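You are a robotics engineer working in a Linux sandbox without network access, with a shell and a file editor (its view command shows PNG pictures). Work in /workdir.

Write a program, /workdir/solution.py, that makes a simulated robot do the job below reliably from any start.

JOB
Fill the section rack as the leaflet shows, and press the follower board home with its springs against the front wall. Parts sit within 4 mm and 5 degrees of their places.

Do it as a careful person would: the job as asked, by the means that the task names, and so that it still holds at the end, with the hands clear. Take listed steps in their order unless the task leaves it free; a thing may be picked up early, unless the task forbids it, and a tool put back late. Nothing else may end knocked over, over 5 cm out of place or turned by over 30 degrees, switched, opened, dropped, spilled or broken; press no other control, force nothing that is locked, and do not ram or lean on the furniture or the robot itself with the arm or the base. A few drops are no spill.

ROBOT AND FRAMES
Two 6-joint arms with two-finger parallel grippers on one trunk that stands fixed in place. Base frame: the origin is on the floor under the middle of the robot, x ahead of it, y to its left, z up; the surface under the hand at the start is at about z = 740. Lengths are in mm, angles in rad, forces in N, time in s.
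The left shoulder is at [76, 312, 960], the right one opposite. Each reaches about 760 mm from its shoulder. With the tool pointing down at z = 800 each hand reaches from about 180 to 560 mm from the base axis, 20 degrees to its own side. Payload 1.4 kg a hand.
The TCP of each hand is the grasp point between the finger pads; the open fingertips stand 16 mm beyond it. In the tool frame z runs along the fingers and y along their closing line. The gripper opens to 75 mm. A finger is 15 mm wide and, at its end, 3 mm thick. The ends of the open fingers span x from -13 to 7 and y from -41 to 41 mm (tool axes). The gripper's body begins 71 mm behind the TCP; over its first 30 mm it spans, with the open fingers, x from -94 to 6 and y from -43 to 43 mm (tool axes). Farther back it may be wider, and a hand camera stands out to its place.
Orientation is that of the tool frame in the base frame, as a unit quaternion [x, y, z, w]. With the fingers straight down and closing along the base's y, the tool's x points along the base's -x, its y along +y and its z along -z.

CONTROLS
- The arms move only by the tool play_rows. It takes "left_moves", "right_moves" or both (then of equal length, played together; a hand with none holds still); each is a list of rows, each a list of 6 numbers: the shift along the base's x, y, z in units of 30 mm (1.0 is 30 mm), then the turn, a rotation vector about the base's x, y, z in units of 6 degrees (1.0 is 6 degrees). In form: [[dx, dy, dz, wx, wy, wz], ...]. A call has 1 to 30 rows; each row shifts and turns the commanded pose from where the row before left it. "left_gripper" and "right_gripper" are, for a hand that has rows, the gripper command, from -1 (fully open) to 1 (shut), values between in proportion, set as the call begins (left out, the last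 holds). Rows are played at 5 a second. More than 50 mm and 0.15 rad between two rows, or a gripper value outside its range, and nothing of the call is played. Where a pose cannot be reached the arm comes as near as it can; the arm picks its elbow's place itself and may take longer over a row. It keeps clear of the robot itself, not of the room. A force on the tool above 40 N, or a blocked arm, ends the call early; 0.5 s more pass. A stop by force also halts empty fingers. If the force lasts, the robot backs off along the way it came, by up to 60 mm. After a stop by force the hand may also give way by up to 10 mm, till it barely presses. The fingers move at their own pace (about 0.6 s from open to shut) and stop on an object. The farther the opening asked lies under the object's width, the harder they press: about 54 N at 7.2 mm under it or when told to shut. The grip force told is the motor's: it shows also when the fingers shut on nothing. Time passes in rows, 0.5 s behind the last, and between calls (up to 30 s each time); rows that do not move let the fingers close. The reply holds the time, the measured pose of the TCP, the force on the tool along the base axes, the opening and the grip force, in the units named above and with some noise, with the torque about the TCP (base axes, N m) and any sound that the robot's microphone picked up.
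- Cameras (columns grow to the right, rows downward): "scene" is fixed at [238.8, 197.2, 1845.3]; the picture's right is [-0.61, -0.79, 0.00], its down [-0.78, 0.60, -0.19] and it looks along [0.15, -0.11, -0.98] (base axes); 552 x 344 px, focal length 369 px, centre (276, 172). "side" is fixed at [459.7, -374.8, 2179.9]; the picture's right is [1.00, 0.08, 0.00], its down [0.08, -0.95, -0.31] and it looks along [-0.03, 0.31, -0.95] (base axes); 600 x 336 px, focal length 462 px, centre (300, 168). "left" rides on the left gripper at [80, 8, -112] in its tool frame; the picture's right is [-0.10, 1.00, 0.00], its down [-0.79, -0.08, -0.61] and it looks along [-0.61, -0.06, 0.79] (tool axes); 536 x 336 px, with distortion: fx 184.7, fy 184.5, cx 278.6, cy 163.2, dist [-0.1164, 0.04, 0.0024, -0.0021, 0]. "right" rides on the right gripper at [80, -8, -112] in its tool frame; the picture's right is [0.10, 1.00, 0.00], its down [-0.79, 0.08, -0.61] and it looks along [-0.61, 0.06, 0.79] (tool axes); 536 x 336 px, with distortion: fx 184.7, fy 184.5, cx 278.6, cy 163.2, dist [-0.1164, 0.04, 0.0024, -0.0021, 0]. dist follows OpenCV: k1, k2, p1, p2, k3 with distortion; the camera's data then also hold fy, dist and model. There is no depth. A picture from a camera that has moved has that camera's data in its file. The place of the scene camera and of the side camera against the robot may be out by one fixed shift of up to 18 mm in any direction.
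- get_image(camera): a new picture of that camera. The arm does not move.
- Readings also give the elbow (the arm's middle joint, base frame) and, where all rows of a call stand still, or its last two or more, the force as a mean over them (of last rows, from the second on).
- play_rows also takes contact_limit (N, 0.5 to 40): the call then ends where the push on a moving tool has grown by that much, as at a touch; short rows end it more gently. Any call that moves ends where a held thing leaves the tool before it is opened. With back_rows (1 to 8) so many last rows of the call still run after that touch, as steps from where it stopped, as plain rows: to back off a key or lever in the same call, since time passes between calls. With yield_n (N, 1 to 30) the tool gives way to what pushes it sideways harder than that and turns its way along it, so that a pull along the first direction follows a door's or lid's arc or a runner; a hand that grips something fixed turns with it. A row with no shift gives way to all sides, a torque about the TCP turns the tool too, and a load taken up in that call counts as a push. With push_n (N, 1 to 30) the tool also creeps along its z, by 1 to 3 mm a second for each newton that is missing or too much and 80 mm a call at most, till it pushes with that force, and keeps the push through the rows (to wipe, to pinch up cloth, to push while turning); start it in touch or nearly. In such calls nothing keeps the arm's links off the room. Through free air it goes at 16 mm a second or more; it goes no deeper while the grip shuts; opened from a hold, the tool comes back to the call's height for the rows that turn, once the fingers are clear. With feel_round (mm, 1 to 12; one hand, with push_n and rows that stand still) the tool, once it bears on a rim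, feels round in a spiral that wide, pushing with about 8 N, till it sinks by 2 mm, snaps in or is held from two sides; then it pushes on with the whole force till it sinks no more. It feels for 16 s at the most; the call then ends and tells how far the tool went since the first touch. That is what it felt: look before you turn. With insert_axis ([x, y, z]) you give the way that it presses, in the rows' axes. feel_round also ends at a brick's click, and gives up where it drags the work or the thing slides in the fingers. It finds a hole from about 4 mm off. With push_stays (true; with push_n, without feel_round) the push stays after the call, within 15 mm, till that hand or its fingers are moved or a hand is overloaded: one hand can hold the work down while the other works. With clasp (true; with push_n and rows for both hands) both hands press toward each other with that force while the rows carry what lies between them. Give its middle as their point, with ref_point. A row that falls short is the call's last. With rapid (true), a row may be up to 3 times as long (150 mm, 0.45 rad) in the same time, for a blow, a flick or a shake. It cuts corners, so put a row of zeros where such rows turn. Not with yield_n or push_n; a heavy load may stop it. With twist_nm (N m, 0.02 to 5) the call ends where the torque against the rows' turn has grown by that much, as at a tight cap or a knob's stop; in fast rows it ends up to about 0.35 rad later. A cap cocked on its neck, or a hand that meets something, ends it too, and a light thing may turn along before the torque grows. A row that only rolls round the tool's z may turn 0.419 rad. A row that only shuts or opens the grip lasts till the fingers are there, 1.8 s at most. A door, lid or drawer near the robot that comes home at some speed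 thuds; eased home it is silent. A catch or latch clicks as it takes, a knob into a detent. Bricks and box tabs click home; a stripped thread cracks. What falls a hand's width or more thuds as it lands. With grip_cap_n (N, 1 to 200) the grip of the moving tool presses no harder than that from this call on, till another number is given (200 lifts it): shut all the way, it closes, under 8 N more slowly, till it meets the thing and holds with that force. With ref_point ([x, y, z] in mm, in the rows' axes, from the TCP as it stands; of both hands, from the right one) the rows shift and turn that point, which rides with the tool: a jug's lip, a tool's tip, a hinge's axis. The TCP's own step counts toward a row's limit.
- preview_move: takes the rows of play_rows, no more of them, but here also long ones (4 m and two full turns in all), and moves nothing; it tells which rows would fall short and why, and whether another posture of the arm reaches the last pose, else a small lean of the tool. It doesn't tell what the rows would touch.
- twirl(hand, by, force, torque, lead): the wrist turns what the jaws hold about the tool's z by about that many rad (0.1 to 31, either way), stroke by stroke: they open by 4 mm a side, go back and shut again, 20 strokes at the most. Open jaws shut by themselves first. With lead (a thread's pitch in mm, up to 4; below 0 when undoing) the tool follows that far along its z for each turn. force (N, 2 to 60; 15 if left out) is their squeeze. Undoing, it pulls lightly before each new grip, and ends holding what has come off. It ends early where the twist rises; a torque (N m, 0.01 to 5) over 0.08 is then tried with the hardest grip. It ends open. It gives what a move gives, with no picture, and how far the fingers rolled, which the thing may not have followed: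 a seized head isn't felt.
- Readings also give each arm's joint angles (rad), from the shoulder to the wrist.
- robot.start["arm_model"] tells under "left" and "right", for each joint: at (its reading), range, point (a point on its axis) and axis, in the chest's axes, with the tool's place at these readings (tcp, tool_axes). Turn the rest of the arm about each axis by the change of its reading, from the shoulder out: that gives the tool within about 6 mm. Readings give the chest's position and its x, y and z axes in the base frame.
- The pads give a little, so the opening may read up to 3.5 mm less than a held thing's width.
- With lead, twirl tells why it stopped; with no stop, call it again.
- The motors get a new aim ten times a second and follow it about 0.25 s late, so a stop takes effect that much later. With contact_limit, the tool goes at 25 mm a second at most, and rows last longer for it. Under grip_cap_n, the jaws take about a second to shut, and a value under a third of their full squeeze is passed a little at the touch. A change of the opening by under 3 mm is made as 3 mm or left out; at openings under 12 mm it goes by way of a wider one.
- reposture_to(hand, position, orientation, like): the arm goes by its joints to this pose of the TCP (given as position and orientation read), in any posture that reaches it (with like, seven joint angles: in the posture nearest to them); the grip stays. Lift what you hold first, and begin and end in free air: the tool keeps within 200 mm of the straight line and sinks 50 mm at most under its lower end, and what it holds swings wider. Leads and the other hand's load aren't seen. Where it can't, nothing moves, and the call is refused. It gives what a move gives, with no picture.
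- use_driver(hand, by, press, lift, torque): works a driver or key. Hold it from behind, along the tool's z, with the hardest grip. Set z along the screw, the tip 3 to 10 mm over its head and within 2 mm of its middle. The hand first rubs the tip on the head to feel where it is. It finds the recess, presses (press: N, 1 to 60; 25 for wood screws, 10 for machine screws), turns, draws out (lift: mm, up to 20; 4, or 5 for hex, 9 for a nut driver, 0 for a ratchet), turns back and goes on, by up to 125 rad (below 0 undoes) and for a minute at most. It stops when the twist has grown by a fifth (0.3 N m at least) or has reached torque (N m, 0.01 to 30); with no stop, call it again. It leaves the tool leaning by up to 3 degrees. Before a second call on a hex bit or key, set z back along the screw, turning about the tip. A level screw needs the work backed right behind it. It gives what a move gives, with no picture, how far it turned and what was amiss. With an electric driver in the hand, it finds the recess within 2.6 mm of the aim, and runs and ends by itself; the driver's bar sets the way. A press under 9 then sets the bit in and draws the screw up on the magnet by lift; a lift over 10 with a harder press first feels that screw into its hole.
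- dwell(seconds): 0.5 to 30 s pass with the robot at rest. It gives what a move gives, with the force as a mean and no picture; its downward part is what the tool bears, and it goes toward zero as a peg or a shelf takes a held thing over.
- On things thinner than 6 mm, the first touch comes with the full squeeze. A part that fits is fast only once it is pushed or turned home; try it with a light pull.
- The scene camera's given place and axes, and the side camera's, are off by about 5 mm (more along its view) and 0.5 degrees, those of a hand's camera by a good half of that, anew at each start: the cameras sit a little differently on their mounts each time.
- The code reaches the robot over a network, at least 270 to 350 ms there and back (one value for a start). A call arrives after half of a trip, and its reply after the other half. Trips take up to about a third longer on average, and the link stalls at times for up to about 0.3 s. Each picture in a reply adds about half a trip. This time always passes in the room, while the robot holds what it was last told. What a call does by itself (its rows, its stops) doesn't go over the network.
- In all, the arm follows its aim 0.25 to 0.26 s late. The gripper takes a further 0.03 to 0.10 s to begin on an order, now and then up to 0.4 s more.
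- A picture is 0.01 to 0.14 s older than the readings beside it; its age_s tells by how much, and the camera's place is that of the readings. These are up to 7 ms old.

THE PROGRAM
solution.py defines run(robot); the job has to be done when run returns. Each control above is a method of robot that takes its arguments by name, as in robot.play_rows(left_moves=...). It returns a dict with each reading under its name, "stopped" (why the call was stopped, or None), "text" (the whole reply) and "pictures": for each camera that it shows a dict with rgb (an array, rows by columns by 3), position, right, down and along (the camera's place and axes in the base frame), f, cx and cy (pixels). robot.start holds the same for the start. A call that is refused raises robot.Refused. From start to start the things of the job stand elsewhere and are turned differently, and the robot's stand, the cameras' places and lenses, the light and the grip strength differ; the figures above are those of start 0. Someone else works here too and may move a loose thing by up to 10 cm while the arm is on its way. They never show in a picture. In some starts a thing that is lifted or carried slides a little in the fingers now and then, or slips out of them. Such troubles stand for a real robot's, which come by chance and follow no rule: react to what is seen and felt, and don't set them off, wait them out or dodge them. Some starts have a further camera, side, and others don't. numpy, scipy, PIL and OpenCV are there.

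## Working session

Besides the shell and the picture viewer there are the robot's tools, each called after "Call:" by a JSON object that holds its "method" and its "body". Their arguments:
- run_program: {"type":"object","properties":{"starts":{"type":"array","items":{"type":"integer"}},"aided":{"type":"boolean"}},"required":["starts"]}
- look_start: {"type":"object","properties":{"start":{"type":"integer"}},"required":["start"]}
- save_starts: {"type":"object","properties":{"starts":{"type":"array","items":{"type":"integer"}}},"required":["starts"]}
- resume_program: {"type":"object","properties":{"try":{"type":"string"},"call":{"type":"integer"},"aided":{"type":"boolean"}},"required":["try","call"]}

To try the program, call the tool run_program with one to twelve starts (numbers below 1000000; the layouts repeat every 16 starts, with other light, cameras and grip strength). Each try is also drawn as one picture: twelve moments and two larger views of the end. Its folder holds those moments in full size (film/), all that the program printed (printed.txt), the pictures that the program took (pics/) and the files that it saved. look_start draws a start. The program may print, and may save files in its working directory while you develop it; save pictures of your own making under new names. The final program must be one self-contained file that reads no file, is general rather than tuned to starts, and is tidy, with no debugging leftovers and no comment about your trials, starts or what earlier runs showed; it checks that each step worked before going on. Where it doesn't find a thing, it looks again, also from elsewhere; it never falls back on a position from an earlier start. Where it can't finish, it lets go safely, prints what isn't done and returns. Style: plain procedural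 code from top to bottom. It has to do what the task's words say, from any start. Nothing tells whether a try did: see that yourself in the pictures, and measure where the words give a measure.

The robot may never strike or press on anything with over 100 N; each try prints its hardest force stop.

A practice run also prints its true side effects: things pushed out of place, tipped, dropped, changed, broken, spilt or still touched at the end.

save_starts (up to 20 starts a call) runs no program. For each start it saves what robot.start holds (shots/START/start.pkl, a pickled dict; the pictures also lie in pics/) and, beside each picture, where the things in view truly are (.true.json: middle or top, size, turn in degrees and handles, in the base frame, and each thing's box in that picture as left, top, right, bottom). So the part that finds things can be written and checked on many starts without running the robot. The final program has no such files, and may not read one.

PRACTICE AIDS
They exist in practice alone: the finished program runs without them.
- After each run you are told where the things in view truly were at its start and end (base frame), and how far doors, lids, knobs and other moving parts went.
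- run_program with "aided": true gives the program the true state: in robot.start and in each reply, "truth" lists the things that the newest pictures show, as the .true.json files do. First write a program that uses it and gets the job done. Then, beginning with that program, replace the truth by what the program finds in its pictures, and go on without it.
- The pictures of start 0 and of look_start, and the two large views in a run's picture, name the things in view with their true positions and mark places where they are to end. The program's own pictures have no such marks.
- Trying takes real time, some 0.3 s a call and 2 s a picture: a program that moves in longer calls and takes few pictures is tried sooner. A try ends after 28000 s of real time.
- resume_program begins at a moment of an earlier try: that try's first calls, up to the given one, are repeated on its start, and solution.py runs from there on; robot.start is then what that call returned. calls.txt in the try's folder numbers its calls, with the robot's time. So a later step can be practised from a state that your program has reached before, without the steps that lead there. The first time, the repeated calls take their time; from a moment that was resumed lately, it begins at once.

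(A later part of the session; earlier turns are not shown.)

```bash
cd /workdir; cat src/35_search.py
```

```text
# ---------------------------------------------------------------- finding things

CELL = 2.0
AREA = np.stack(np.meshgrid(np.arange(100, 868, CELL), np.arange(-640, 640, CELL)), -1)
COUNT = {'separator': 3, 'section': 8, 'follower': 1}
APART = {'rack': (0, 0), 'separator': (123, 11), 'follower': (118, 15), 'section': (54, 24), 'tipped section': (54, 24)}
MIDDLE = shift(z=HEIGHT['section'] / 2)
COMB = grid(-39, 39, 0, 0, -39, 39, 26)


def edges_in(image, faint):
    """A picture's edges as numbers under 1 with the doubled direction of their slope as phase."""
    step = ((cv2.Sobel(image, -1, 1, 0) + 1j * cv2.Sobel(image, -1, 0, 1)) ** 2).sum(-1)
    return step / (np.abs(step) + faint ** 2)


def likeness(W, views, kind, poses, mm=1.2):
    """How well the edges of a thing at each of many poses lie on those of the views, blurred by so much."""
    points, along, total = SHAPES[kind]['points'][::2], SHAPES[kind]['along'][::2], 0
    for view in views:
        M = inverse(eye_of(W, view)) @ poses
        X = apply(M, points).reshape(-1, 3)
        uv, D = project(view, X)
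        way = np.einsum('nij,nj->ni', D, (along @ M[:, :3, :3].swapaxes(1, 2)).reshape(-1, 3)) @ [1, 1j]
        blur = mm * view['focal'][0] / np.linalg.norm(X[::50], axis=1).mean()
        edges = gaussian_filter(edges_in(view['image'], 45), blur) * view['free']
        match = -(pixels_at(edges, uv) * np.conj(way / (np.abs(way) + 0.1)) ** 2).real * (X[:, 2] > 20)
        total = total + match.reshape(len(poses), -1).mean(1)
    return total


def apart(kind, poses, M):
    """How far the corners of a thing at each of the poses are from where they are at M."""
    x, y = HALF[kind]
    corners = [(x, y, 0), (-x, -y, 0), (x, -y, HEIGHT[kind]), (-x, y, HEIGHT[kind])]
    return np.linalg.norm(apply(poses, corners) - apply(M, corners), axis=-1).max(-1)


def likeliest(W, views, kind, poses):
    """The numbers of up to three poses that match the views best and differ from each other."""
    scores, found = likeness(W, views, kind, poses), []
    least = 0.85 * scores.max()
    while len(found) < 3 and scores.max() > least:
        found.append(scores.argmax())
        scores[apart(kind, poses, poses[found[-1]]) < 7] = -np.inf
    return found


def edge_map(W, views, kind):
    """Edges at the height of a thing's top, summed over views, with their doubled direction as phase.

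    A separator's top is a thin light line."""
    points = np.c_[AREA.reshape(-1, 2), np.full(AREA.size // 2, FOOT[kind] + HEIGHT[kind])]
    edges, cover = 0, 0
    for view in views:
        X = apply(inverse(eye_of(W, view)), points)
        uv = project(view, X)[0]
        sharp = np.clip((620 - np.linalg.norm(X, axis=1)) / 200, 0, 1) * (X[:, 2] > 20) * is_free(view, uv)
        uv, sharp = uv.reshape(AREA.shape).astype(np.float32), sharp.reshape(AREA.shape[:2])
        image = cv2.remap(view['image'], uv[..., 0], uv[..., 1], cv2.INTER_LINEAR)
        found = edges_in(image, 90)
        if kind == 'separator':
            red, line = image[..., 0], 0
            for way in np.exp(1j * np.arange(8) * np.pi / 8):
                sides = [cv2.warpAffine(red, np.c_[np.eye(2), [d * way.real, d * way.imag]], red.shape[::-1]) for d in (-2, 2)]
                line = line + np.maximum(red - np.maximum(*sides), 0) * way ** 2
            found = 0.5 * found + line / (np.abs(line) + 12)
        edges, cover = edges + sharp * found, cover + sharp
    return edges / (cover + 1)


def footprint(kind, M, margin):
    """The cells of the search area that a thing covers."""
    return (np.abs((AREA - M[:2, 3]) @ M[:2, :2]) < np.add(HALF[kind], margin)).all(-1)


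def candidates(W, views, kind, count, blur=0.5):
    """The (score, pose) where the top of a further standing thing best matches the views."""
    edges = gaussian_filter(edge_map(W, views, kind), blur).astype(np.complex64)
    for thing in W['things']:
        edges[footprint(thing['kind'], pose_of(W, thing), 4)] = 0
    shape = sampled(kind, CELL)
    top = (shape['style'] == TOP) & (shape['points'][:, 2] == HEIGHT[kind])
    points, along = shape['points'][top], shape['along'][top]
    weight = np.ones(len(points)) / len(points)
    if kind == 'separator':
        # a mere line must end where the board does
        beyond = np.array([(s * x, 0, 0) for s in (-1, 1) for x in np.arange(120, 160, CELL)])
        points, along = np.r_[points, beyond], np.r_[along, 0 * beyond + [1, 0, 0]]
        weight = np.r_[weight, np.full(len(beyond), -0.7 / len(beyond))]
    edges, best, yaws = fft2(edges), np.zeros(edges.shape), np.zeros(edges.shape)
    for yaw in np.arange(0, 90 if kind == 'rack' else 180, 4 if 'section' in kind else 1.5):
        cells, way = np.round(apply(turn(z=yaw), points) / CELL).astype(int), apply(turn(z=yaw), along)
        template = np.zeros(edges.shape, np.complex64)
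        np.add.at(template, (cells[:, 1], cells[:, 0]), -weight * (way[:, 0] + 1j * way[:, 1]) ** 2)
        score = ifft2(edges * np.conj(fft2(template))).real
        best, yaws = np.maximum(best, score), np.where(score > best, yaw, yaws)
    found = []
    for _ in range(count):
        at = np.unravel_index(best.argmax(), best.shape)
        found.append((best[at], shift(*AREA[at], FOOT[kind]) @ turn(z=yaws[at])))
        best[footprint(kind, found[-1][1], APART[kind])] = 0
    return found


def trial_fit(W, views, kind, M, spread):
    """The pose, count of edge points and share of matched ones that views give a further thing at about M."""
    trial = fork(W)
    thing = add_thing(trial, kind, M, spread)
    dx, _, seen = fit(trial, views, [thing], np.zeros(len(trial['cov'])), (8, 5, 3, 2.5, 2))
    return M @ twist(dx[thing['at']]), *seen[0]


def best_guess(W, views, guesses):
    """The (kind, pose, share) of that guess whose edges match the views best. A tipped section needs a clear lead."""
    results = []
    for kind, M in guesses:
        _, count, share = trial_fit(W, views, kind, M, standing(kind, 1, 0.3) * (1 if kind == 'rack' else 3))
        results.append((merit([(count, share)]) * (0.8 if kind == 'tipped section' else 1), kind, M, share))
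    return max(results, key=lambda result: result[0])[1:]


def find_rack(W, views):
    """Find the rack with cameras that are still far off, and calibrate them on it."""
    seeds = []
    for view in views:
        for _, M in candidates(W, [view], 'rack', 2, 2.0):
            for angle in (0, 90):
                trial = fork(W)
                rack = add_thing(trial, 'rack', M @ turn(z=angle), standing('rack', 40, 5))
                seeds.append((update(trial, [view], [rack]), view, trial))
    _, first, trial = max(seeds, key=lambda seed: seed[0])
    rack, shown = rack_of(trial), set()
    rest = [view for view in views if view is not first]
    rest.sort(key=lambda view: (view['hand'] != first['hand'], -len(edge_points(trial, view, [rack], 0 * trial['cov'][0])[0])))
    for view in rest:
        if update(trial, [view], [rack], 6 if view['hand'] in shown else 24) > 100:
            shown.add(view['hand'])
    if len(shown) < 2:
        return False
    # only the slots tell the rack's front from its back
    M = best_guess(dict(trial, things=[]), views, [('rack', rack['pose'] @ turn(z=angle)) for angle in (0, 180)])[1]
    put_at(trial, rack, M, standing('rack', 1, 0.3))
    W.update(trial)
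    return True


def shown_in(W, views, things):
    """Take views one by one into the estimate, and tell which things any of them shows well."""
    shown = []
    for view in views:
        update(W, [view], things, 2)
        shown += [t for t in things if is_seen(t, 0.6) and t not in shown]
    return shown


def find_rack_again(W, views):
    """Look for the rack at its last place and then all over the table. It may have parts in it."""
    rack = rack_of(W)
    for M in [rack['pose']] + [M for _, M in candidates(dict(W, things=[]), views, 'rack', 3, 1.5)]:
        trial = fork(W)
        M = M @ turn(z=90 * round(yaw_of(inverse(M) @ rack['pose']) / 90))
        moved_to(trial, rack_of(trial), M, standing('rack', 4, 2))
        dx, _, seen = fit(trial, views, [rack_of(trial)], np.zeros(len(W['cov'])), (10, 7, 5, 3, 2.5, 2))
        if seen[0][1] > 0.55:
            moved_to(W, rack, M @ twist(dx[rack['at']]), standing('rack', 2, 1))
            return True
    return False


def boxes_of(things):
    return [(SHAPES[t['kind']]['boxes'], t['pose']) for t in things]


def spring_sign(W, views, M):
    """How clearly the views show two dark springs on the -y face of a follower at M; below 0 on a plain face."""
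    springs = apply(M, [(x, -13, z) for x in (-66, 66) for z in (55, 65, 75)])
    board = apply(M, [(x, -5.5, z) for x in (-25, 25) for z in (55, 65, 75)])
    ratios = []
    for view in views:
        eye = eye_of(W, view)
        if apply(inverse(M), [eye[:3, 3]])[0, 1] < -60:
            red, shown = [], True
            for points in (springs, board):
                X = apply(inverse(eye), points)
                uv = project(view, X)[0].astype(np.float32)
                red.append(cv2.remap(view['image'], uv[None, :, 0], uv[None, :, 1], cv2.INTER_LINEAR)[0, :, 0])
                shown = shown & (X[:, 2] > 20) & is_free(view, uv) & ~is_hidden(points, eye[:3, 3], boxes_of(W['things']))
            ratios += list((red[0] / (red[1] + 1))[shown])
    return 0.8 - np.median(ratios) if len(ratios) > 3 else 0.0


def guesses_for(W, views, kind, M):
    """The (kind, pose) that a part may have whose top has been found; the top alone doesn't tell how it is turned."""
    if kind == 'follower':
        return [(kind, max(M, M @ turn(z=180), key=lambda N: spring_sign(W, views, N)))]
    return [('section', M), ('tipped section', M)]


def missing(W, kind):
    part = kind.split()[-1]
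    return COUNT[part] - sum(t['kind'].endswith(part) for t in W['things'])


def parts_of(W, views, kind):
    """The (kind, pose) of further standing parts. Their other edges must bear their tops out, unless they are thin."""
    for score, M in candidates(W, views, kind, missing(W, kind) + 3):
        if kind == 'separator':
            yield from [(kind, M)] * int(score > 0.29)
        elif gap(M[None, :3, 3], 'rack', rack_of(W)['pose']) > 15:
            found, M, share = best_guess(W, views, guesses_for(W, views, kind, M))
            yield from [(found, M)] * int(score + share > 0.86)


def comb_at(W, view, points):
    """How much a view shows the yellow of a comb at points."""
    X = apply(inverse(eye_of(W, view)), points)
    uv = project(view, X)[0]
    red, green, blue = np.log(pixels_at(view['image'], uv) + 5).T
    return np.clip((1.5 * green - blue - 0.5 * red - 0.17) / 0.1, 0, 1) * (red > green) * (X[:, 2] > 20) * is_free(view, uv)


def comb_spots(W, views, count):
    """Points over the table where the views agree best on a comb that is none of the loose parts'."""
    points, votes, spots = grid(150, 750, -640, 640, TABLE + 24, TABLE + 180, 14), 0, []
    for view in views:
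        yellow = comb_at(W, view, points)
        yellow[yellow > 0] *= ~is_hidden(points[yellow > 0], eye_of(W, view)[:3, 3], boxes_of(loose(W)), np.inf)
        votes = votes + yellow
    for _ in range(count):
        spots.append(points[votes.argmax()])
        votes[np.linalg.norm(points - spots[-1], axis=1) < 75] = 0
    return spots


def comb_likeness(W, views, middles):
    """How well the views show a comb at each of many poses, where its own frame and other things let them."""
    points, total = apply(middles, COMB).reshape(-1, 3), 0
    for view in views:
        eye = eye_of(W, view)[:3, 3]
        ray = (eye - middles[:, None, :3, 3]) @ middles[:, :3, :3] - COMB
        framed = np.abs(COMB + ray * 24 / np.abs(ray[..., 1:2])).max(-1).ravel() < 51
        yellow = comb_at(W, view, points)
        total = total + np.where(framed, yellow - 0.3, -0.3 * yellow) * ~is_hidden(points, eye, boxes_of(W['things']))
    return total.reshape(len(middles), -1).mean(1)


def scattered(W, poses, count, mm, degrees):
    """So many poses in all, drawn at random around the given ones."""
    moves = W['random'].normal(size=(count, 6)) * spread_of(mm, mm, mm, degrees, degrees, degrees)
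    M = about(0, moves[:, 3]) @ about(1, moves[:, 4]) @ about(2, moves[:, 5])
    M[:, :3, 3] = moves[:, :3]
    return np.resize(poses, M.shape) @ M


def tumbled(W, views, spot):
    """The pose of a section near a spot, turned any way, that matches the nearest views best."""
    views = [view for view in views if is_free(view, project(view, apply(inverse(eye_of(W, view)), [spot]))[0])]
    views = sorted(views, key=lambda view: np.linalg.norm(eye_of(W, view)[:3, 3] - spot))[:10]
    W = dict(W, things=[t for t in W['things'] if gap([spot], t['kind'], t['pose']) < 110])
    middles = scattered(W, shift(*spot), 8000, 25, 180)
    middles = middles[np.argsort(comb_likeness(W, views, middles))[-40:]]
    for size in (1, 0.8, 0.6, 0.45, 0.3, 0.2):
        middles = np.r_[middles, scattered(W, middles, 500, 8 * size, 12 * size)]
        edges = likeness(W, views, 'leaning section', middles @ inverse(MIDDLE), 5 * size)
        middles = middles[np.argsort(comb_likeness(W, views, middles) + 2 * edges)[-12:]]
    return middles[-1] @ inverse(MIDDLE)


def as_it_rests(M):
    """The (kind, pose) of a fallen section at M whose own z is most nearly up."""
    flips = [MIDDLE @ turn(x, y) @ inverse(MIDDLE) for x, y in product((0, 180), repeat=2)]
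    return max(((kind, M @ flip @ inverse(LIES[kind][0])) for kind in LIES for flip in flips), key=lambda rest: rest[1][2, 2])


def find_fallen(W, views):
    """Look for a section that lies or leans somewhere, be it on the rack or in it. Returns whether one is found."""
    known, spread, found = [middle_of(t['kind'], t['pose']) for t in W['things']], spread_of(3, 3, 3, 3, 3, 2), []
    seeds = [tumbled(W, views, spot) for spot in comb_spots(W, views, 3)]
    # in a cell of the rack only its top shows
    seeds += [shift(z=RACK_FLOOR) @ M for _, M in candidates(dict(W, things=W['things'][1:]), views, 'section', 3)]
    for M, angle in product(seeds, (0, 90)):
        M = M @ MIDDLE @ turn(y=angle) @ inverse(MIDDLE)
        for _ in range(2):
            M, count, share = trial_fit(W, views, 'leaning section', M, spread)
        if share > 0.56 and count > 250 and np.linalg.norm(known[1:] - middle_of('section', M), axis=1).min() > 22:
            found.append((share, M))
    if found:
        shown_in(W, views, [add_thing(W, *as_it_rests(max(found, key=lambda result: result[0])[1]), spread)])
    return bool(found)


def find_parts(W, views):
    """Find anew all parts that aren't at their places. Returns whether none is missing."""
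    forget(W, loose(W))
    for kind in ('section', 'follower', 'separator', 'tipped section'):
        found = list(islice(parts_of(W, views, kind), missing(W, kind)))
        things = [add_thing(W, kind, M, standing(kind, 4, 2)) for kind, M in found]
        if things and kind != 'separator':
            shown_in(W, views, things)
    while missing(W, 'section') and find_fallen(W, views):
        pass
    return not any(missing(W, kind) for kind in COUNT)
```

```bash
cd /workdir; cat src/40_motion.py src/50_paths.py
```

```text
# ---------------------------------------------------------------- moving
# A joint moves only once its command leads it by a friction band. Each move adds that lead, and
# learns from where the joint came to rest.

BAND = np.radians([0.45, 0.75, 0.55, 0.8, 0.7, 0.8])
BAND_PER_LOAD = np.radians([0.8, 0.6, 0.0])
SCATTER = np.radians([0.07, 0.14, 0.17, 0.17, 0.1, 0.1])
JOINT_SETS = [[j for j in range(6) if bits >> j & 1] for bits in range(1, 64)]
TIP_MARKS = np.array([(40, 0, 10), (-40, 0, 10), (0, 0, -30)], float)


def read(W, reply):
    """Take in a reply. The coarse joint readings are sharpened by the fine reading of the tool's place."""
    W['reading'] = reply
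    for hand in HANDS:
        q = np.delete(reply[hand + '_joint angles'], 2)
        places = forward(hand, q + np.eye(7, 6, -1) * 1e-4)[:, :3, 3]
        J = (places[1:] - places[0]).T / 1e-4
        W['joints'][hand] = q + J.T @ np.linalg.solve(J @ J.T + 1e4 * np.eye(3), reply[hand + '_position'] - places[0])
        W['opening'][hand] = reply[hand + '_gripper_width']


def new_world(robot):
    W = {'robot': robot, 'joints': {}, 'opening': {}, 'things': [], 'random': np.random.default_rng(0),
         'cal': {hand: np.zeros(len(ARM_SPREAD)) for hand in HANDS}, 'cov': np.diag(np.tile(ARM_SPREAD, 2) ** 2),
         'lead': {hand: np.zeros((2, 6)) for hand in HANDS}}
    for cal in W['cal'].values():
        cal[SAG], cal[BASE] = np.radians([0.4, -0.1, 0.6]), spread_of(0, 0, 0, 0, -0.5, 0)
    read(W, robot.start)
    W['trimmed_at'] = dict(W['joints'])
    W['command'] = {hand: forward(hand, W['joints'][hand]) for hand in HANDS}
    W['mount'] = {hand: inverse(W['command'][hand]) @ camera_of(robot.start['pictures'][hand]) for hand in HANDS}
    return W


def lead_for(W, hand, q, way):
    """What to add to the command of joints that go up (1), down (-1) or are to rest (0)."""
    band = BAND.copy()
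    band[1:4] += BAND_PER_LOAD * np.abs(loads(q))
    down, up = W['lead'][hand]
    return way * band + np.where(way > 0, up, np.where(way < 0, down, (up + down) / 2))


def play(W, hand, commands):
    """Send joint commands as rows."""
    rows, last = [], W['command'][hand]
    for M in forward(hand, np.clip(commands, Q_LOW + 0.004, Q_HIGH - 0.004)):
        for step in between(last, M, 29.0 if np.linalg.norm(M[:3, 3] - last[:3, 3]) < 49 else 25.0):
            # the robot takes rows to 0.1 mm and 0.0001 rad
            moved = np.round(step[:3, 3] - last[:3, 3], 1)
            turned = np.round(untwist(step @ inverse(last))[3:], 4)
            rows.append(np.r_[moved / 30, np.degrees(turned) / 6].tolist())
            last = pose(twist(np.r_[0, 0, 0, turned])[:3, :3] @ last[:3, :3], last[:3, 3] + moved)
    for first in range(0, len(rows), 30):
        reply = W['robot'].play_rows(**{hand + '_moves': rows[first:first + 30]})
        read(W, reply)
        W['command'][hand] = forward(hand, W['joints'][hand])
        need(not reply['stopped'] and 'out of reach' not in reply['text'], f"the {hand} arm stopped short: {reply['stopped']}")
    W['command'][hand] = last


def anchor(W, hand):
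    """Rows count from the last commanded pose, which a stop leaves unsure. This sets it anew."""
    M = forward(hand, W['joints'][hand])
    read(W, W['robot'].reposture_to(hand=hand, position=M[:3, 3].tolist(), like=list(W['reading'][hand + '_joint angles']),
                                    orientation=Rotation.from_matrix(M[:3, :3]).as_quat().tolist()))
    W['command'][hand] = M


def follow(W, hand, path, learn=False):
    """Lead the joints along a path of motor angles, one row each."""
    held, way, commands = W['joints'][hand], np.zeros(6), []
    for q in path:
        moving = np.abs(q - held) > 0.0006
        way, held = np.where(moving, np.sign(q - held), way), np.where(moving, q, held)
        commands.append(q + lead_for(W, hand, q, way))
    goal = path[-1]
    play(W, hand, np.array(commands + [commands[-1]] * 3 + [goal + lead_for(W, hand, goal, np.zeros(6))]))
    if learn:
        missed = np.clip(goal - W['joints'][hand], -0.01, 0.01) * [way < 0, way > 0]
        W['lead'][hand] = np.clip(W['lead'][hand] + 0.6 * missed, -0.02, 0.02)


def go_through(W, hand, tools, step=15.0, learn=False):
    """Take the tool in straight lines through poses."""
    tools = [tool_of(W, hand)] + tools
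    path = joints_for(hand, W['cal'][hand], np.concatenate([between(A, B, step) for A, B in zip(tools, tools[1:])]))
    need(slack(path).min() > -0.02, f'a pose is out of the {hand} arm\'s reach')
    follow(W, hand, path, learn)


def misses(M, goal, marks):
    """The ways (mm) that marks on the tool have to go from M to the goal; height counts half."""
    return (apply(goal, marks) - apply(M, marks)) * [1, 1, 0.5]


def error_to(W, hand, goal, marks=TIP_MARKS):
    return np.linalg.norm(misses(tool_of(W, hand), goal, marks), axis=1).max()


def nudge(W, hand, goal, marks):
    """Motor angles that bring the marks near the goal by moving few joints."""
    q, here = W['joints'][hand], tool_of(W, hand)
    miss = misses(here, goal, marks).ravel()
    J = misses(here, true_tool(hand, W['cal'][hand], q + np.eye(6) * 1e-4), marks).reshape(6, -1).T / 1e-4
    nudges = [(np.inf, q)]
    for joints in JOINT_SETS:
        dq = np.zeros(6)
        dq[joints] = np.linalg.solve(J[:, joints].T @ J[:, joints] + 400 * np.eye(len(joints)), J[:, joints].T @ miss)
        if slack(q + dq) > 0:
            nudges.append((((miss - J @ dq) ** 2).sum() + 0.3 * ((J * SCATTER)[:, joints] ** 2).sum(), q + dq))
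    return min(nudges, key=lambda result: result[0])[1]


def settle(W, hand, goal, within, marks=TIP_MARKS):
    """Bring marks on the tool to where they are at the goal. Where it sticks, it hops."""
    for attempt in range(12):
        error = error_to(W, hand, goal, marks)
        if error < within:
            return
        if error > 3.5 and attempt % 4 == 3:
            go_through(W, hand, [shift(z=9) @ tool_of(W, hand), shift(z=9) @ goal, shift(z=3) @ goal], 5)
        elif error > 6:
            go_through(W, hand, [goal], learn=True)
        else:
            follow(W, hand, [nudge(W, hand, goal, marks)], learn=True)
    need(error_to(W, hand, goal, marks) < 5, f'the {hand} hand does not come to its goal')


def set_grip(W, hand, opening):
    read(W, W['robot'].play_rows(**{hand + '_moves': [[0] * 6] * 5, hand + '_gripper': max(-1.0, 1 - opening / 37.5)}))


def snap(W, hand):
    return make_view(W, hand, W['robot'].get_image(camera=hand)['pictures'][hand])


# ---------------------------------------------------------------- ways through the air

CEILING = TABLE + RACK_HEIGHT
MARGIN = np.radians(2.5)


def carried_points(W, hand):
    thing = held_by(W, hand)
    load = [apply(thing['pose'], thing_points(thing['kind']))] if thing else []
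    return np.concatenate([hand_points(W['opening'][hand])] + load)


def joint_steps(a, b, step=0.07):
    n = int(np.abs((b - a) * [1, 1, 0.8, 0.6, 0.6, 0.5]).max() / step) + 1
    return a + (b - a) * np.arange(1, n + 1)[:, None] / n


def raised(W, hand, q, points, height):
    """The same arm with its shoulder raised until all points are above a height."""
    q = q.copy()
    for _ in range(8):
        short = height - apply(true_tool(hand, W['cal'][hand], q), points)[..., 2].min(-1)
        q[..., 1] -= np.maximum(short, 0) / 500
    return q


def way_up(W, hand, start, height):
    """Motor angles that lift the hand's or its load's lowest point straight up, leaning outward where the wrist needs it."""
    points, M = carried_points(W, hand), start
    low = apply(M, points)
    low = low[low[:, 2] < low[:, 2].min() + 8].mean(0)
    out = np.r_[low[:2] - shoulder(hand)[:2], 0]
    axis = np.cross(out / np.linalg.norm(out), [0, 0, 1])
    path, lean = [joints_for(hand, W['cal'][hand], start)], 0.0
    while apply(M, points)[:, 2].min() < height:
        for lean in np.arange(lean, 40):
            M = shift(*low + [0, 0, 12 * len(path)]) @ turn(*axis * lean) @ shift(*-low) @ start
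            q = joints_for(hand, W['cal'][hand], M)
            if slack(q) > min(MARGIN, slack(path[0])):
                break
        else:
            break
        path.append(q)
    return path


def is_in_reach(W, hand, M):
    q = joints_for(hand, W['cal'][hand], M)
    return slack(q) > 0 and body_room(hand, q) > -5


def ceiling_for(W, hand, M):
    """How high things reach on a hand's way to M. A lost section may lie on the rack.

    The other hand's load counts where the way begins or ends at it."""
    things, load = loose(W), held_by(W, other(hand))
    if load and gap(np.array([tool_of(W, hand), M])[:, :3, 3], load['kind'], pose_of(W, load)) < 60:
        things.append(load)
    tops = [apply(pose_of(W, t), thing_points(t['kind']))[:, 2].max() for t in things]
    return max([CEILING + 65 * (missing(W, 'section') > 0)] + tops)


def travel(W, hand, M, floor=TABLE):
    """Take the hand, with what it holds, over everything on the table and down to M, but not below a floor."""
    need(is_in_reach(W, hand, M), f'a pose is out of the {hand} arm\'s reach')
    points, ceiling = carried_points(W, hand), ceiling_for(W, hand, M)
    goal = raised(W, hand, joints_for(hand, W['cal'][hand], M), points, floor)
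    path = way_up(W, hand, tool_of(W, hand), ceiling + 12)[1:]
    start = path[-1] if path else W['joints'][hand]
    over = raised(W, hand, np.r_[[start], joint_steps(start, goal)], points, ceiling + 32)
    path += list(joint_steps(start, over[0], 0.04)) + list(over) + [over[-1]] + list(joint_steps(over[-1], goal, 0.025))
    follow(W, hand, np.array(path))


def aim(W, hand, eye, target):
    """The tool's pose that has its camera at the eye and the target in the free part of the picture."""
    d = np.subtract(target, eye)
    M = turn(z=np.degrees(np.arctan2(d[1], d[0]))) @ turn(y=20 - np.degrees(np.arctan2(np.hypot(d[0], d[1]), -d[2]))) @ DOWN
    return shift(*(eye - apply(M, [W['mount'][hand][:3, 3]])[0])) @ M


def park(W, hand):
    s = SIDE[hand]
    travel(W, hand, aim(W, hand, (220, 380 * s, 1100), (420, 400 * s, 800)), CEILING + 32)


def watch(W, hand, busy):
    """Take the idle hand to where its camera shows the rack from the side, clear of the other hand's poses."""
    middle = apply(rack_of(W)['pose'], [(0, 0, 130)])[0]
    room = cKDTree(apply(np.array(busy), carried_points(W, other(hand))).reshape(-1, 3))
    for aside in (220, 260, 300, 350, 400, 460) * (hand in free_hands(W)):
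        goal = aim(W, hand, (max(middle[0] - 200, 190), middle[1] + aside * SIDE[hand], 1060), middle)
        if is_in_reach(W, hand, goal) and room.query(apply(goal, hand_points(75)))[0].min() > 90:
            if error_to(W, hand, goal) > 20:
                travel(W, hand, goal)
                set_grip(W, hand, 75)
            return
    park(W, hand)
```

```bash
cd /workdir; cat src/60_plan.py
```

```text
# ---------------------------------------------------------------- places and grasps

SEAT = {'section': RACK_FLOOR, 'separator': 16.0, 'follower': RACK_FLOOR}
SEPARATOR_TOP = SEAT['separator'] + HEIGHT['separator']
ROWS = (SLOTS[0] + 25.7, SLOTS[1] + 25.7, SLOTS[2] + 25.7, SLOTS[2] - 25.4)
COLUMNS = (-54.3, 54.3)
# The leaflet's order; the places of one step may be filled in any order.
STEPS = ([('separator', [shift(0, y, SEAT['separator'])]) for y in SLOTS]
         + [('section', [shift(x, y, SEAT['section']) for x in COLUMNS]) for y in ROWS]
         + [('follower', [shift(0, -97.5, SEAT['follower'])])])
TIP = {'section': 5.0, 'separator': 4.0, 'follower': 2.5}


def pinch(x, y, z, heading, lean, tilt=0, depth=0):
    """The tool in a thing's frame, with its fingertips so deep past a point. It leans about its closing line."""
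    return shift(x, y, z) @ turn(z=heading) @ turn(x=tilt) @ turn(y=lean) @ DOWN @ shift(z=depth - 16)


def grasp_set(width, grasps):
    poses, costs = zip(*grasps)
    return {'width': width, 'poses': np.array(poses), 'costs': np.array(costs, float)}


def top_grasps(kind, width, depth, aside, tilts, span):
    """Grasps across a part's top edge that keep the fingers within a span of its middle."""
    grasps = []
    for heading, lean, tilt, along in product((0, 180), range(-35, 36, 5), tilts, (0, -0.5, 0.5, -1, 1)):
        M = pinch(along * aside, 0, HEIGHT[kind] - 1.5, heading, lean, tilt, depth + width / 2 * abs(np.sin(np.radians(tilt))))
        points = apply(M, hand_points(width))
        if np.abs(points[points[:, 2] < HEIGHT[kind] + 3, 0]).max() < span:
            grasps.append((M, (lean / 25) ** 2 + (tilt / 9) ** 2 + 0.7 * along ** 2))
    return grasp_set(width, grasps)


def wall_grasps():
    """Grasps on a side wall of a section, slanting down into either face, with the inner finger clear of rails and comb."""
    grasps, lying = [], shift(z=TABLE)
    for x, s, lean in product((-52.5, 52.5), (1, -1), range(36, 73, 6)):
        M = pinch(x, -13, 52, 90 * s, -lean * s)
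        if clearance(apply(lying @ LIES['lying section'][0] @ M, hand_points(21)), [('lying section', lying)]) > 3:
            grasps += [(turn(z=face) @ M, 3 + ((lean - 50) / 20) ** 2) for face in (0, 180)]
    return grasp_set(3.0, grasps)


# The frames of a fallen section in which a rail is its top.
LIES = {'leaning section': [np.eye(4)],
        'lying section': [turn(z=angle) @ shift(0, -54, 24) @ turn(x=-90) for angle in (0, 180)],
        'tipped section': [turn(z=angle) @ shift(-54, 0, 54) @ turn(y=90) for angle in (0, 180)]}
TOPS = {'section': top_grasps('section', 2 * NOTCH, 17, 15, (0, -5, 5, -10, 10, -18, 18), 29),
        'separator': top_grasps('separator', 2.0, 20, 50, (0,), 110),
        'follower': top_grasps('follower', 10.0, 12, 25, (0,), 55),
        'tipped section': top_grasps('tipped section', 48.0, 10, 15, (0, -10, 10), 40),
        'lying section': grasp_set(3.0, [(turn(z=side) @ pinch(52.5, 0, rim - 1.5, heading, lean, 0, 14), (lean / 25) ** 2)
                                         for side, rim in zip((0, 90, 180, 270), (48, 24 + NOTCH) * 2)
                                         for heading, lean in product((90, -90), range(-30, 31, 15))])}
TOPS['leaning section'] = TOPS['section']
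# In the rack there is room for the fingertips only.
NIPS = dict(TOPS, section=top_grasps('section', 2 * NOTCH, 8, 15, (0, -5, 5, -10, 10), 29))
WALLS = wall_grasps()
SHOULDERS = grasp_set(48.0, [(turn(z=end) @ pinch(52.5, 0, 95, 90 - 90 * s, lean * s, 0, 12), 2 + ((lean - 45) / 20) ** 2)
                             for end, s, lean in product((0, 180), (1, -1), range(25, 66, 10))])
ENDS = grasp_set(10.0, [(turn(z=end) @ pinch(x, 0, HEIGHT['follower'] - 1.5, 90 - 90 * s, lean * s, 0, 15), (x / 50) ** 2)
                        for end, s, x, lean in product((0, 180), (1, -1), (90, 96), (45, 55))])
RIMS = grasp_set(11.5, [(turn(z=side) @ pinch(0, -out, RACK_HEIGHT, heading, lean, 0, 18), (lean / 20) ** 2)
                        for (side, out), heading, lean in product(((0, 119.5), (90, 115), (180, 119.5), (270, 115)), (0, 180), (0, -15, 15))])


def posed(kind, place, x, y, height, tip_x=0.0, tip_y=0.0):
    """A pose beside a place in the rack, tipped about the rack's axes, with its lowest corner at a height."""
    M = turn(x=tip_x) @ turn(y=tip_y)
    low = apply(M, foot_points(kind))[:, 2].min()
    return shift(place[0, 3] + x, place[1, 3] + y, height - low) @ M @ pose(place[:3, :3])


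def neighbours(W, place):
    return [t for t in placed(W) if t['place'][1, 3] == place[1, 3] and t['place'][0, 3] != place[0, 3]]


def low_end(W, hand, place):
    """The sign of the rack's x at the end that goes in first: the one at a neighbour, or at a side wall, or the nearer one."""
    x = -place[0, 3] if neighbours(W, place) else place[0, 3]
    return np.sign(x or apply(inverse(rack_of(W)['pose']), [shoulder(hand)])[0, 0])


def arrival(W, hand, kind, place):
    return posed(kind, place, 0, 0, RACK_HEIGHT + 20, 0, TIP[kind] * low_end(W, hand, place))


def open_places(W, places):
    return [M for M in places if not any(np.allclose(M[:3, 3], t['place'][:3, 3]) for t in placed(W))]


# ---------------------------------------------------------------- choosing what to do
# A way is a thing, a hand, a grasp and a goal, with a cost that grows as the arm loses its sureness.

def strain(W, hand, tools, bent):
    """The cost of being near a joint's end or the body, or of an elbow bent by less than so many degrees, at the worst pose."""
    q = joints_for(hand, W['cal'][hand], np.array(tools))
    spare, elbow, room = np.degrees(slack(q).min(0)), np.degrees(q[..., 2].min(0)), body_room(hand, q).min(0)
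    cost = 0.6 * np.maximum(0, 9 - spare) + (np.maximum(0, bent - elbow) / 8) ** 2 + 0.2 * np.maximum(0, 20 - room)
    return np.where((spare > 2.5) & (room > 2), cost, np.inf)


def picking(W, hand, tools):
    return strain(W, hand, [tools, tools @ shift(z=-40), shift(z=25) @ tools], 48)


def placing(W, rack, hand, kind, place, grasps):
    poses = [place, arrival(W, hand, kind, place), posed(kind, place, 0, 0, SEPARATOR_TOP)]
    poses += [posed(kind, place, 0, 0, SEPARATOR_TOP, 8)] * (kind == 'section')
    return strain(W, hand, [rack @ M @ grasps for M in poses], 62)


def spins(kind, places):
    return [place @ turn(z=angle) for place in places for angle in ((0,) if kind == 'follower' else (0, 180))]


def solids_but(W, thing):
    return [(t['kind'], t['pose']) for t in W['things'] if t is not thing and not t['hand']]


def best_of(costs, count):
    return [k for k in np.argsort(costs)[:count] if np.isfinite(costs[k])]


def has_room(W, way, M):
    """Whether the open hand and the wrist can come down to the grasp on the thing at M, and leave it again."""
    at, solids = M @ way['grasp'], solids_but(W, way['thing'])
    tools = np.array([at, at @ shift(z=-20), at @ shift(z=-40), shift(z=30) @ at @ shift(z=-40)])
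    return (clearance(apply(tools, [-WRIST_TO_TCP]), solids).min() > WRIST_RADIUS
            and clearance(apply(tools, hand_points(way['width'] + way['spare'])), solids).min() > way['spare'] / 3 - 4)


def ways_with(thing, hand, grasps, costs, count, spare=18, **more):
    """The cheapest ways to take a thing with one of a set of grasps, with the fingers opened so much wider than it."""
    return [dict(more, cost=costs[k], thing=thing, hand=hand, grasp=grasps['poses'][k], width=grasps['width'], spare=spare)
            for k in best_of(costs, count)]


def cheapest(ways):
    return sorted(ways, key=lambda way: way['cost'])


def picks(W, thing):
    """Ways to take a loose part that have room."""
    kind, ways = thing['kind'], []
    sets = [TOPS[kind]] * int(thing['pose'][2, 2] > 0.75)
    if kind == 'section':
        sets.append(SHOULDERS if abs(thing['pose'][2, 0]) > 0.7 else WALLS)
    for hand, grasps in product(free_hands(W), sets):
        costs = grasps['costs'] + picking(W, hand, thing['pose'] @ grasps['poses'])
        roomy = ways_with(thing, hand, grasps, costs, 24) + ways_with(thing, hand, grasps, costs + 3, 24, 10)
        ways += list(islice((way for way in roomy if has_room(W, way, thing['pose'])), 8))
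    return ways


def release_height(W, thing, place, grasp, opening):
    """The lowest height in the rack at which the fingers have room to let go of a part, or None."""
    heights = np.arange(place[2, 3], 36)
    tools = np.array([rack_of(W)['pose'] @ posed(thing['kind'], place, 0, 0, height) @ grasp for height in heights])
    fits = clearance(apply(tools, hand_points(opening)), solids_but(W, thing)) > 1
    return heights[fits.argmax()] if fits.any() else None


def ways_in(W, rack, kind, places, count):
    """The cheapest ways to bring a loose part of a kind to one of the places."""
    things, grasps, ways = loose(W, kind), TOPS[kind], []
    for hand in HANDS:
        taking = [grasps['costs'] + picking(W, hand, thing['pose'] @ grasps['poses']) for thing in things]
        for place in spins(kind, places):
            put = placing(W, rack, hand, kind, place, grasps['poses'])
            for thing, pick in zip(things, taking):
                ways += ways_with(thing, hand, grasps, pick + put, count, goal=place)
    return cheapest(ways)


def best_way_in(W, kind, places):
    for way in ways_in(W, rack_of(W)['pose'], kind, places, 12):
        if (has_room(W, way, way['thing']['pose'])
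                and release_height(W, way['thing'], way['goal'], way['grasp'], way['width'] + 4) is not None):
            return way
    return None


def best_place(W, thing, places):
    """The (cost, place) that suits the hold on a thing best."""
    rack, kind, hold = rack_of(W)['pose'], thing['kind'], inverse(thing['pose'])
    return min(((placing(W, rack, thing['hand'], kind, M, hold), M) for M in spins(kind, places)), key=lambda pair: pair[0])


def easiest_hold(W, rack, kind, places, hands=HANDS):
    """The (cost, hand, grasp) that suits one of the places best, wherever the part may come from."""
    grasps = TOPS[kind]
    holds = [(grasps['costs'] + placing(W, rack, hand, kind, place, grasps['poses']), hand) for hand in hands for place in places]
    costs, hand = min(holds, key=lambda hold: hold[0].min())
    return costs.min(), hand, grasps['poses'][costs.argmin()]


def free_spots(W, thing, keep_out):
    """Poses on the known part of the table where a thing stands well clear of everything else, and the toll to get there."""
    (low, high), M = W['table'], thing['home'] if thing['hand'] else thing['pose']
    spots = np.array([shift(*p) for p in grid(low[0], high[0], low[1], high[1], TABLE, TABLE)])
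    spots = (spots[:, None] @ about(2, np.radians(yaw_of(M) + np.arange(0, 360, 15)))).reshape(-1, 4, 4)
    feet = apply(spots, foot_points(thing['kind']))
    borne = apply(spots, foot_points(thing['kind']) * [0.6, 0.6, 1])[..., :2]
    free = ((borne > low) & (borne < high)).all((1, 2))
    for solid in solids_but(W, thing) + W['stands'] + keep_out:
        free[free] = gap(feet[free], *solid) > 18
    spots = spots[free]
    return spots, np.linalg.norm(spots[:, :3, 3] - M[:3, 3], axis=1) / 150 + (3 - (spots * M)[:, :3, :3].sum((1, 2))) / 2


def best_move(W, things, keep_out, next_hold=None):
    """The cheapest way to stand one of the things on a free spot, from which a hand can take it with a next grasp."""
    ways = []
    for thing in things:
        spots, toll = free_spots(W, thing, keep_out)
        if next_hold:
            toll = toll + 2 * picking(W, next_hold[0], spots @ next_hold[1])
        spots, toll = spots[best_of(toll, 5000)], toll[best_of(toll, 5000)]
        for way in picks(W, thing):
            costs = way['cost'] + toll + picking(W, way['hand'], spots @ way['grasp'])
            ways += [dict(way, cost=costs[n], goal=spots[n]) for n in best_of(costs, 500)]
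    for way in cheapest(ways):
        if all(has_room(W, dict(way, grasp=grasp, spare=18), way['goal']) for grasp in [way['grasp'], *(next_hold or ())[1:]]):
            return way
    return None


def best_spot(W, thing):
    """A free spot for a held section, not the same one each time, or None."""
    spots, toll = free_spots(W, thing, [])
    way = {'thing': thing, 'grasp': inverse(thing['pose']), 'width': thing['width'], 'spare': 18}
    costs = toll + picking(W, thing['hand'], spots @ way['grasp']) + W['random'].uniform(0, 1, len(spots))
    return next((spots[n] for n in best_of(costs, 500) if has_room(W, way, spots[n])), None)


def best_righting(W, things):
    """The cheapest way to stand a fallen one of the things up, or else to lay it where a slanting hand can do so."""
    ways, fallen = [], [thing for thing in things if thing['kind'] in LIES]
    for thing, lie in [(thing, lie) for thing in fallen for lie in LIES[thing['kind']]]:
        trial = fork(W)
        section = trial['things'][W['things'].index(thing)]
        section.update(kind='section', pose=thing['pose'] @ lie)
        way = best_move(trial, [section], [])
        ways += [dict(way, thing=thing, lie=lie)] if way else []
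    for thing, hand in product([] if ways else fallen, HANDS):
        slanting = LIES[thing['kind']][0] @ (SHOULDERS if thing['kind'] == 'tipped section' else WALLS)['poses']
        way = best_move(W, [thing], [], (hand, slanting[np.abs(slanting[:, 2, 2] + 0.7).argmin()]))
        ways += [way] if way else []
    return min(ways, key=lambda way: way['cost'], default=None)


def best_takeover(W, thing, giver, hold, places):
    """The cheapest way for the other hand to take a board, at a spot in the air, that the giver has in a hold."""
    hand, kind, grasps, ways = other(giver), thing['kind'], TOPS[thing['kind']], []
    spots = np.array([shift(*p) for p in grid(240, 440, -160, 160, CEILING + 15, CEILING + 15)])
    spots = (spots[:, None] @ about(2, np.radians(range(0, 360, 15)))).reshape(-1, 4, 4)
    giving, points = picking(W, giver, spots @ hold), hand_points(grasps['width'] + 18)
    room = cKDTree(apply(hold, points)).query(apply(grasps['poses'], points))[0].min(1)
    for place in spins(kind, places):
        costs = grasps['costs'] + placing(W, rack_of(W)['pose'], hand, kind, place, grasps['poses'])
        for way in ways_with(thing, hand, grasps, np.where(room > 35, costs + 100 / (room + 1), np.inf), 6):
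            toll = giving + picking(W, hand, spots @ way['grasp'])
            ways += [dict(way, cost=way['cost'] + toll[n], goal=spots[n]) for n in best_of(toll, 1)]
    return min(ways, key=lambda way: way['cost'], default=None)


def best_offer(W, thing, places):
    """The cheapest way to take the follower by an end, so that the other hand can take it over."""
    ways = []
    for hand in HANDS:
        for way in ways_with(thing, hand, ENDS, ENDS['costs'] + picking(W, hand, thing['pose'] @ ENDS['poses']), 24):
            taking = has_room(W, way, thing['pose']) and best_takeover(W, thing, hand, way['grasp'], places)
            ways += [dict(way, cost=way['cost'] + taking['cost'], goal=taking['goal'])] if taking else []
    return min(ways, key=lambda way: way['cost'], default=None)


def best_regrasp(W, thing):
    """The cheapest way to take a part that is in the rack by its top again."""
    grasps, ways = NIPS[thing['kind']], []
    for hand in HANDS:
        costs = grasps['costs'] + sum(picking(W, hand, M @ grasps['poses']) for M in (thing['pose'], rack_of(W)['pose'] @ thing['place']))
        ways += ways_with(thing, hand, grasps, costs, 20, 10) + ways_with(thing, hand, grasps, costs + 10, 20, 6)
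    return next((way for way in cheapest(ways) if has_room(W, way, thing['pose'])), None)


def in_the_way(W, goal):
    """The ground that the rack sweeps on its way to a goal, and the loose things that it would hit or shut in."""
    swept, trial, blockers = [('rack', M) for M in between(rack_of(W)['pose'], goal, 20)], fork(W), []
    rack_of(trial)['pose'] = goal
    for thing, copy in zip(loose(W), loose(trial)):
        gaps = [gap(apply(thing['pose'], foot_points(thing['kind'])), *solid) for solid in swept]
        if min(gaps) < 7 or (gaps[-1] < 40 and not any(way['cost'] < 8 for way in picks(trial, copy)) and picks(W, thing)):
            blockers.append(thing)
    return swept, blockers


def rack_cost(W, rack):
    """What it costs to fill the open places with the rack at a pose."""
    costs = []
    for kind, places in STEPS:
        for place in open_places(W, places) if loose(W, kind) else []:
            left, right = (min(easiest_hold(W, rack, kind, [place], [hand])[0], 20) for hand in HANDS)
            if kind == 'section':
                costs.append(0.9 * min(left, right) + 0.1 * max(left, right))
            else:
                ways = ways_in(W, rack, kind, [place], 1)
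                costs.append(ways[0]['cost'] if ways else min(left, right) + (5 if kind == 'follower' else 30))
    return max(costs, default=0) + 0.1 * sum(costs)


def best_rack_move(W):
    """The way to drag the rack that pays best, or None if it may stay. Sections may be in that way."""
    rack, grasps = rack_of(W), RIMS
    best, least = None, rack_cost(W, rack['pose']) - 1
    for dx, dy in product(range(0, -161, -20), range(-60, 61, 20)):
        goal = shift(dx, dy) @ rack['pose']
        cost = np.hypot(dx, dy) / 35
        if cost < least and apply(goal, foot_points('rack'))[:, 0].min() > max(W['table'][0][0] - 30, 215):
            cost += rack_cost(W, goal)
            blockers = in_the_way(W, goal)[1] if cost < least else []
            cost += sum(1.5 if t['kind'] == 'section' else np.inf for t in blockers)
            if cost < least:
                best, least = goal, cost
    ways = []
    for hand in free_hands(W) if best is not None else []:
        costs = grasps['costs'] + sum(picking(W, hand, M @ grasps['poses']) for M in (rack['pose'], best))
        # a pull from the front keeps the rack straight
        costs += (rack['pose'] @ grasps['poses'])[:, 0, 3] / 50
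        ways += ways_with(rack, hand, grasps, costs, 10, goal=best)
    return next((way for way in cheapest(ways) if has_room(W, way, rack['pose'])), None)
```

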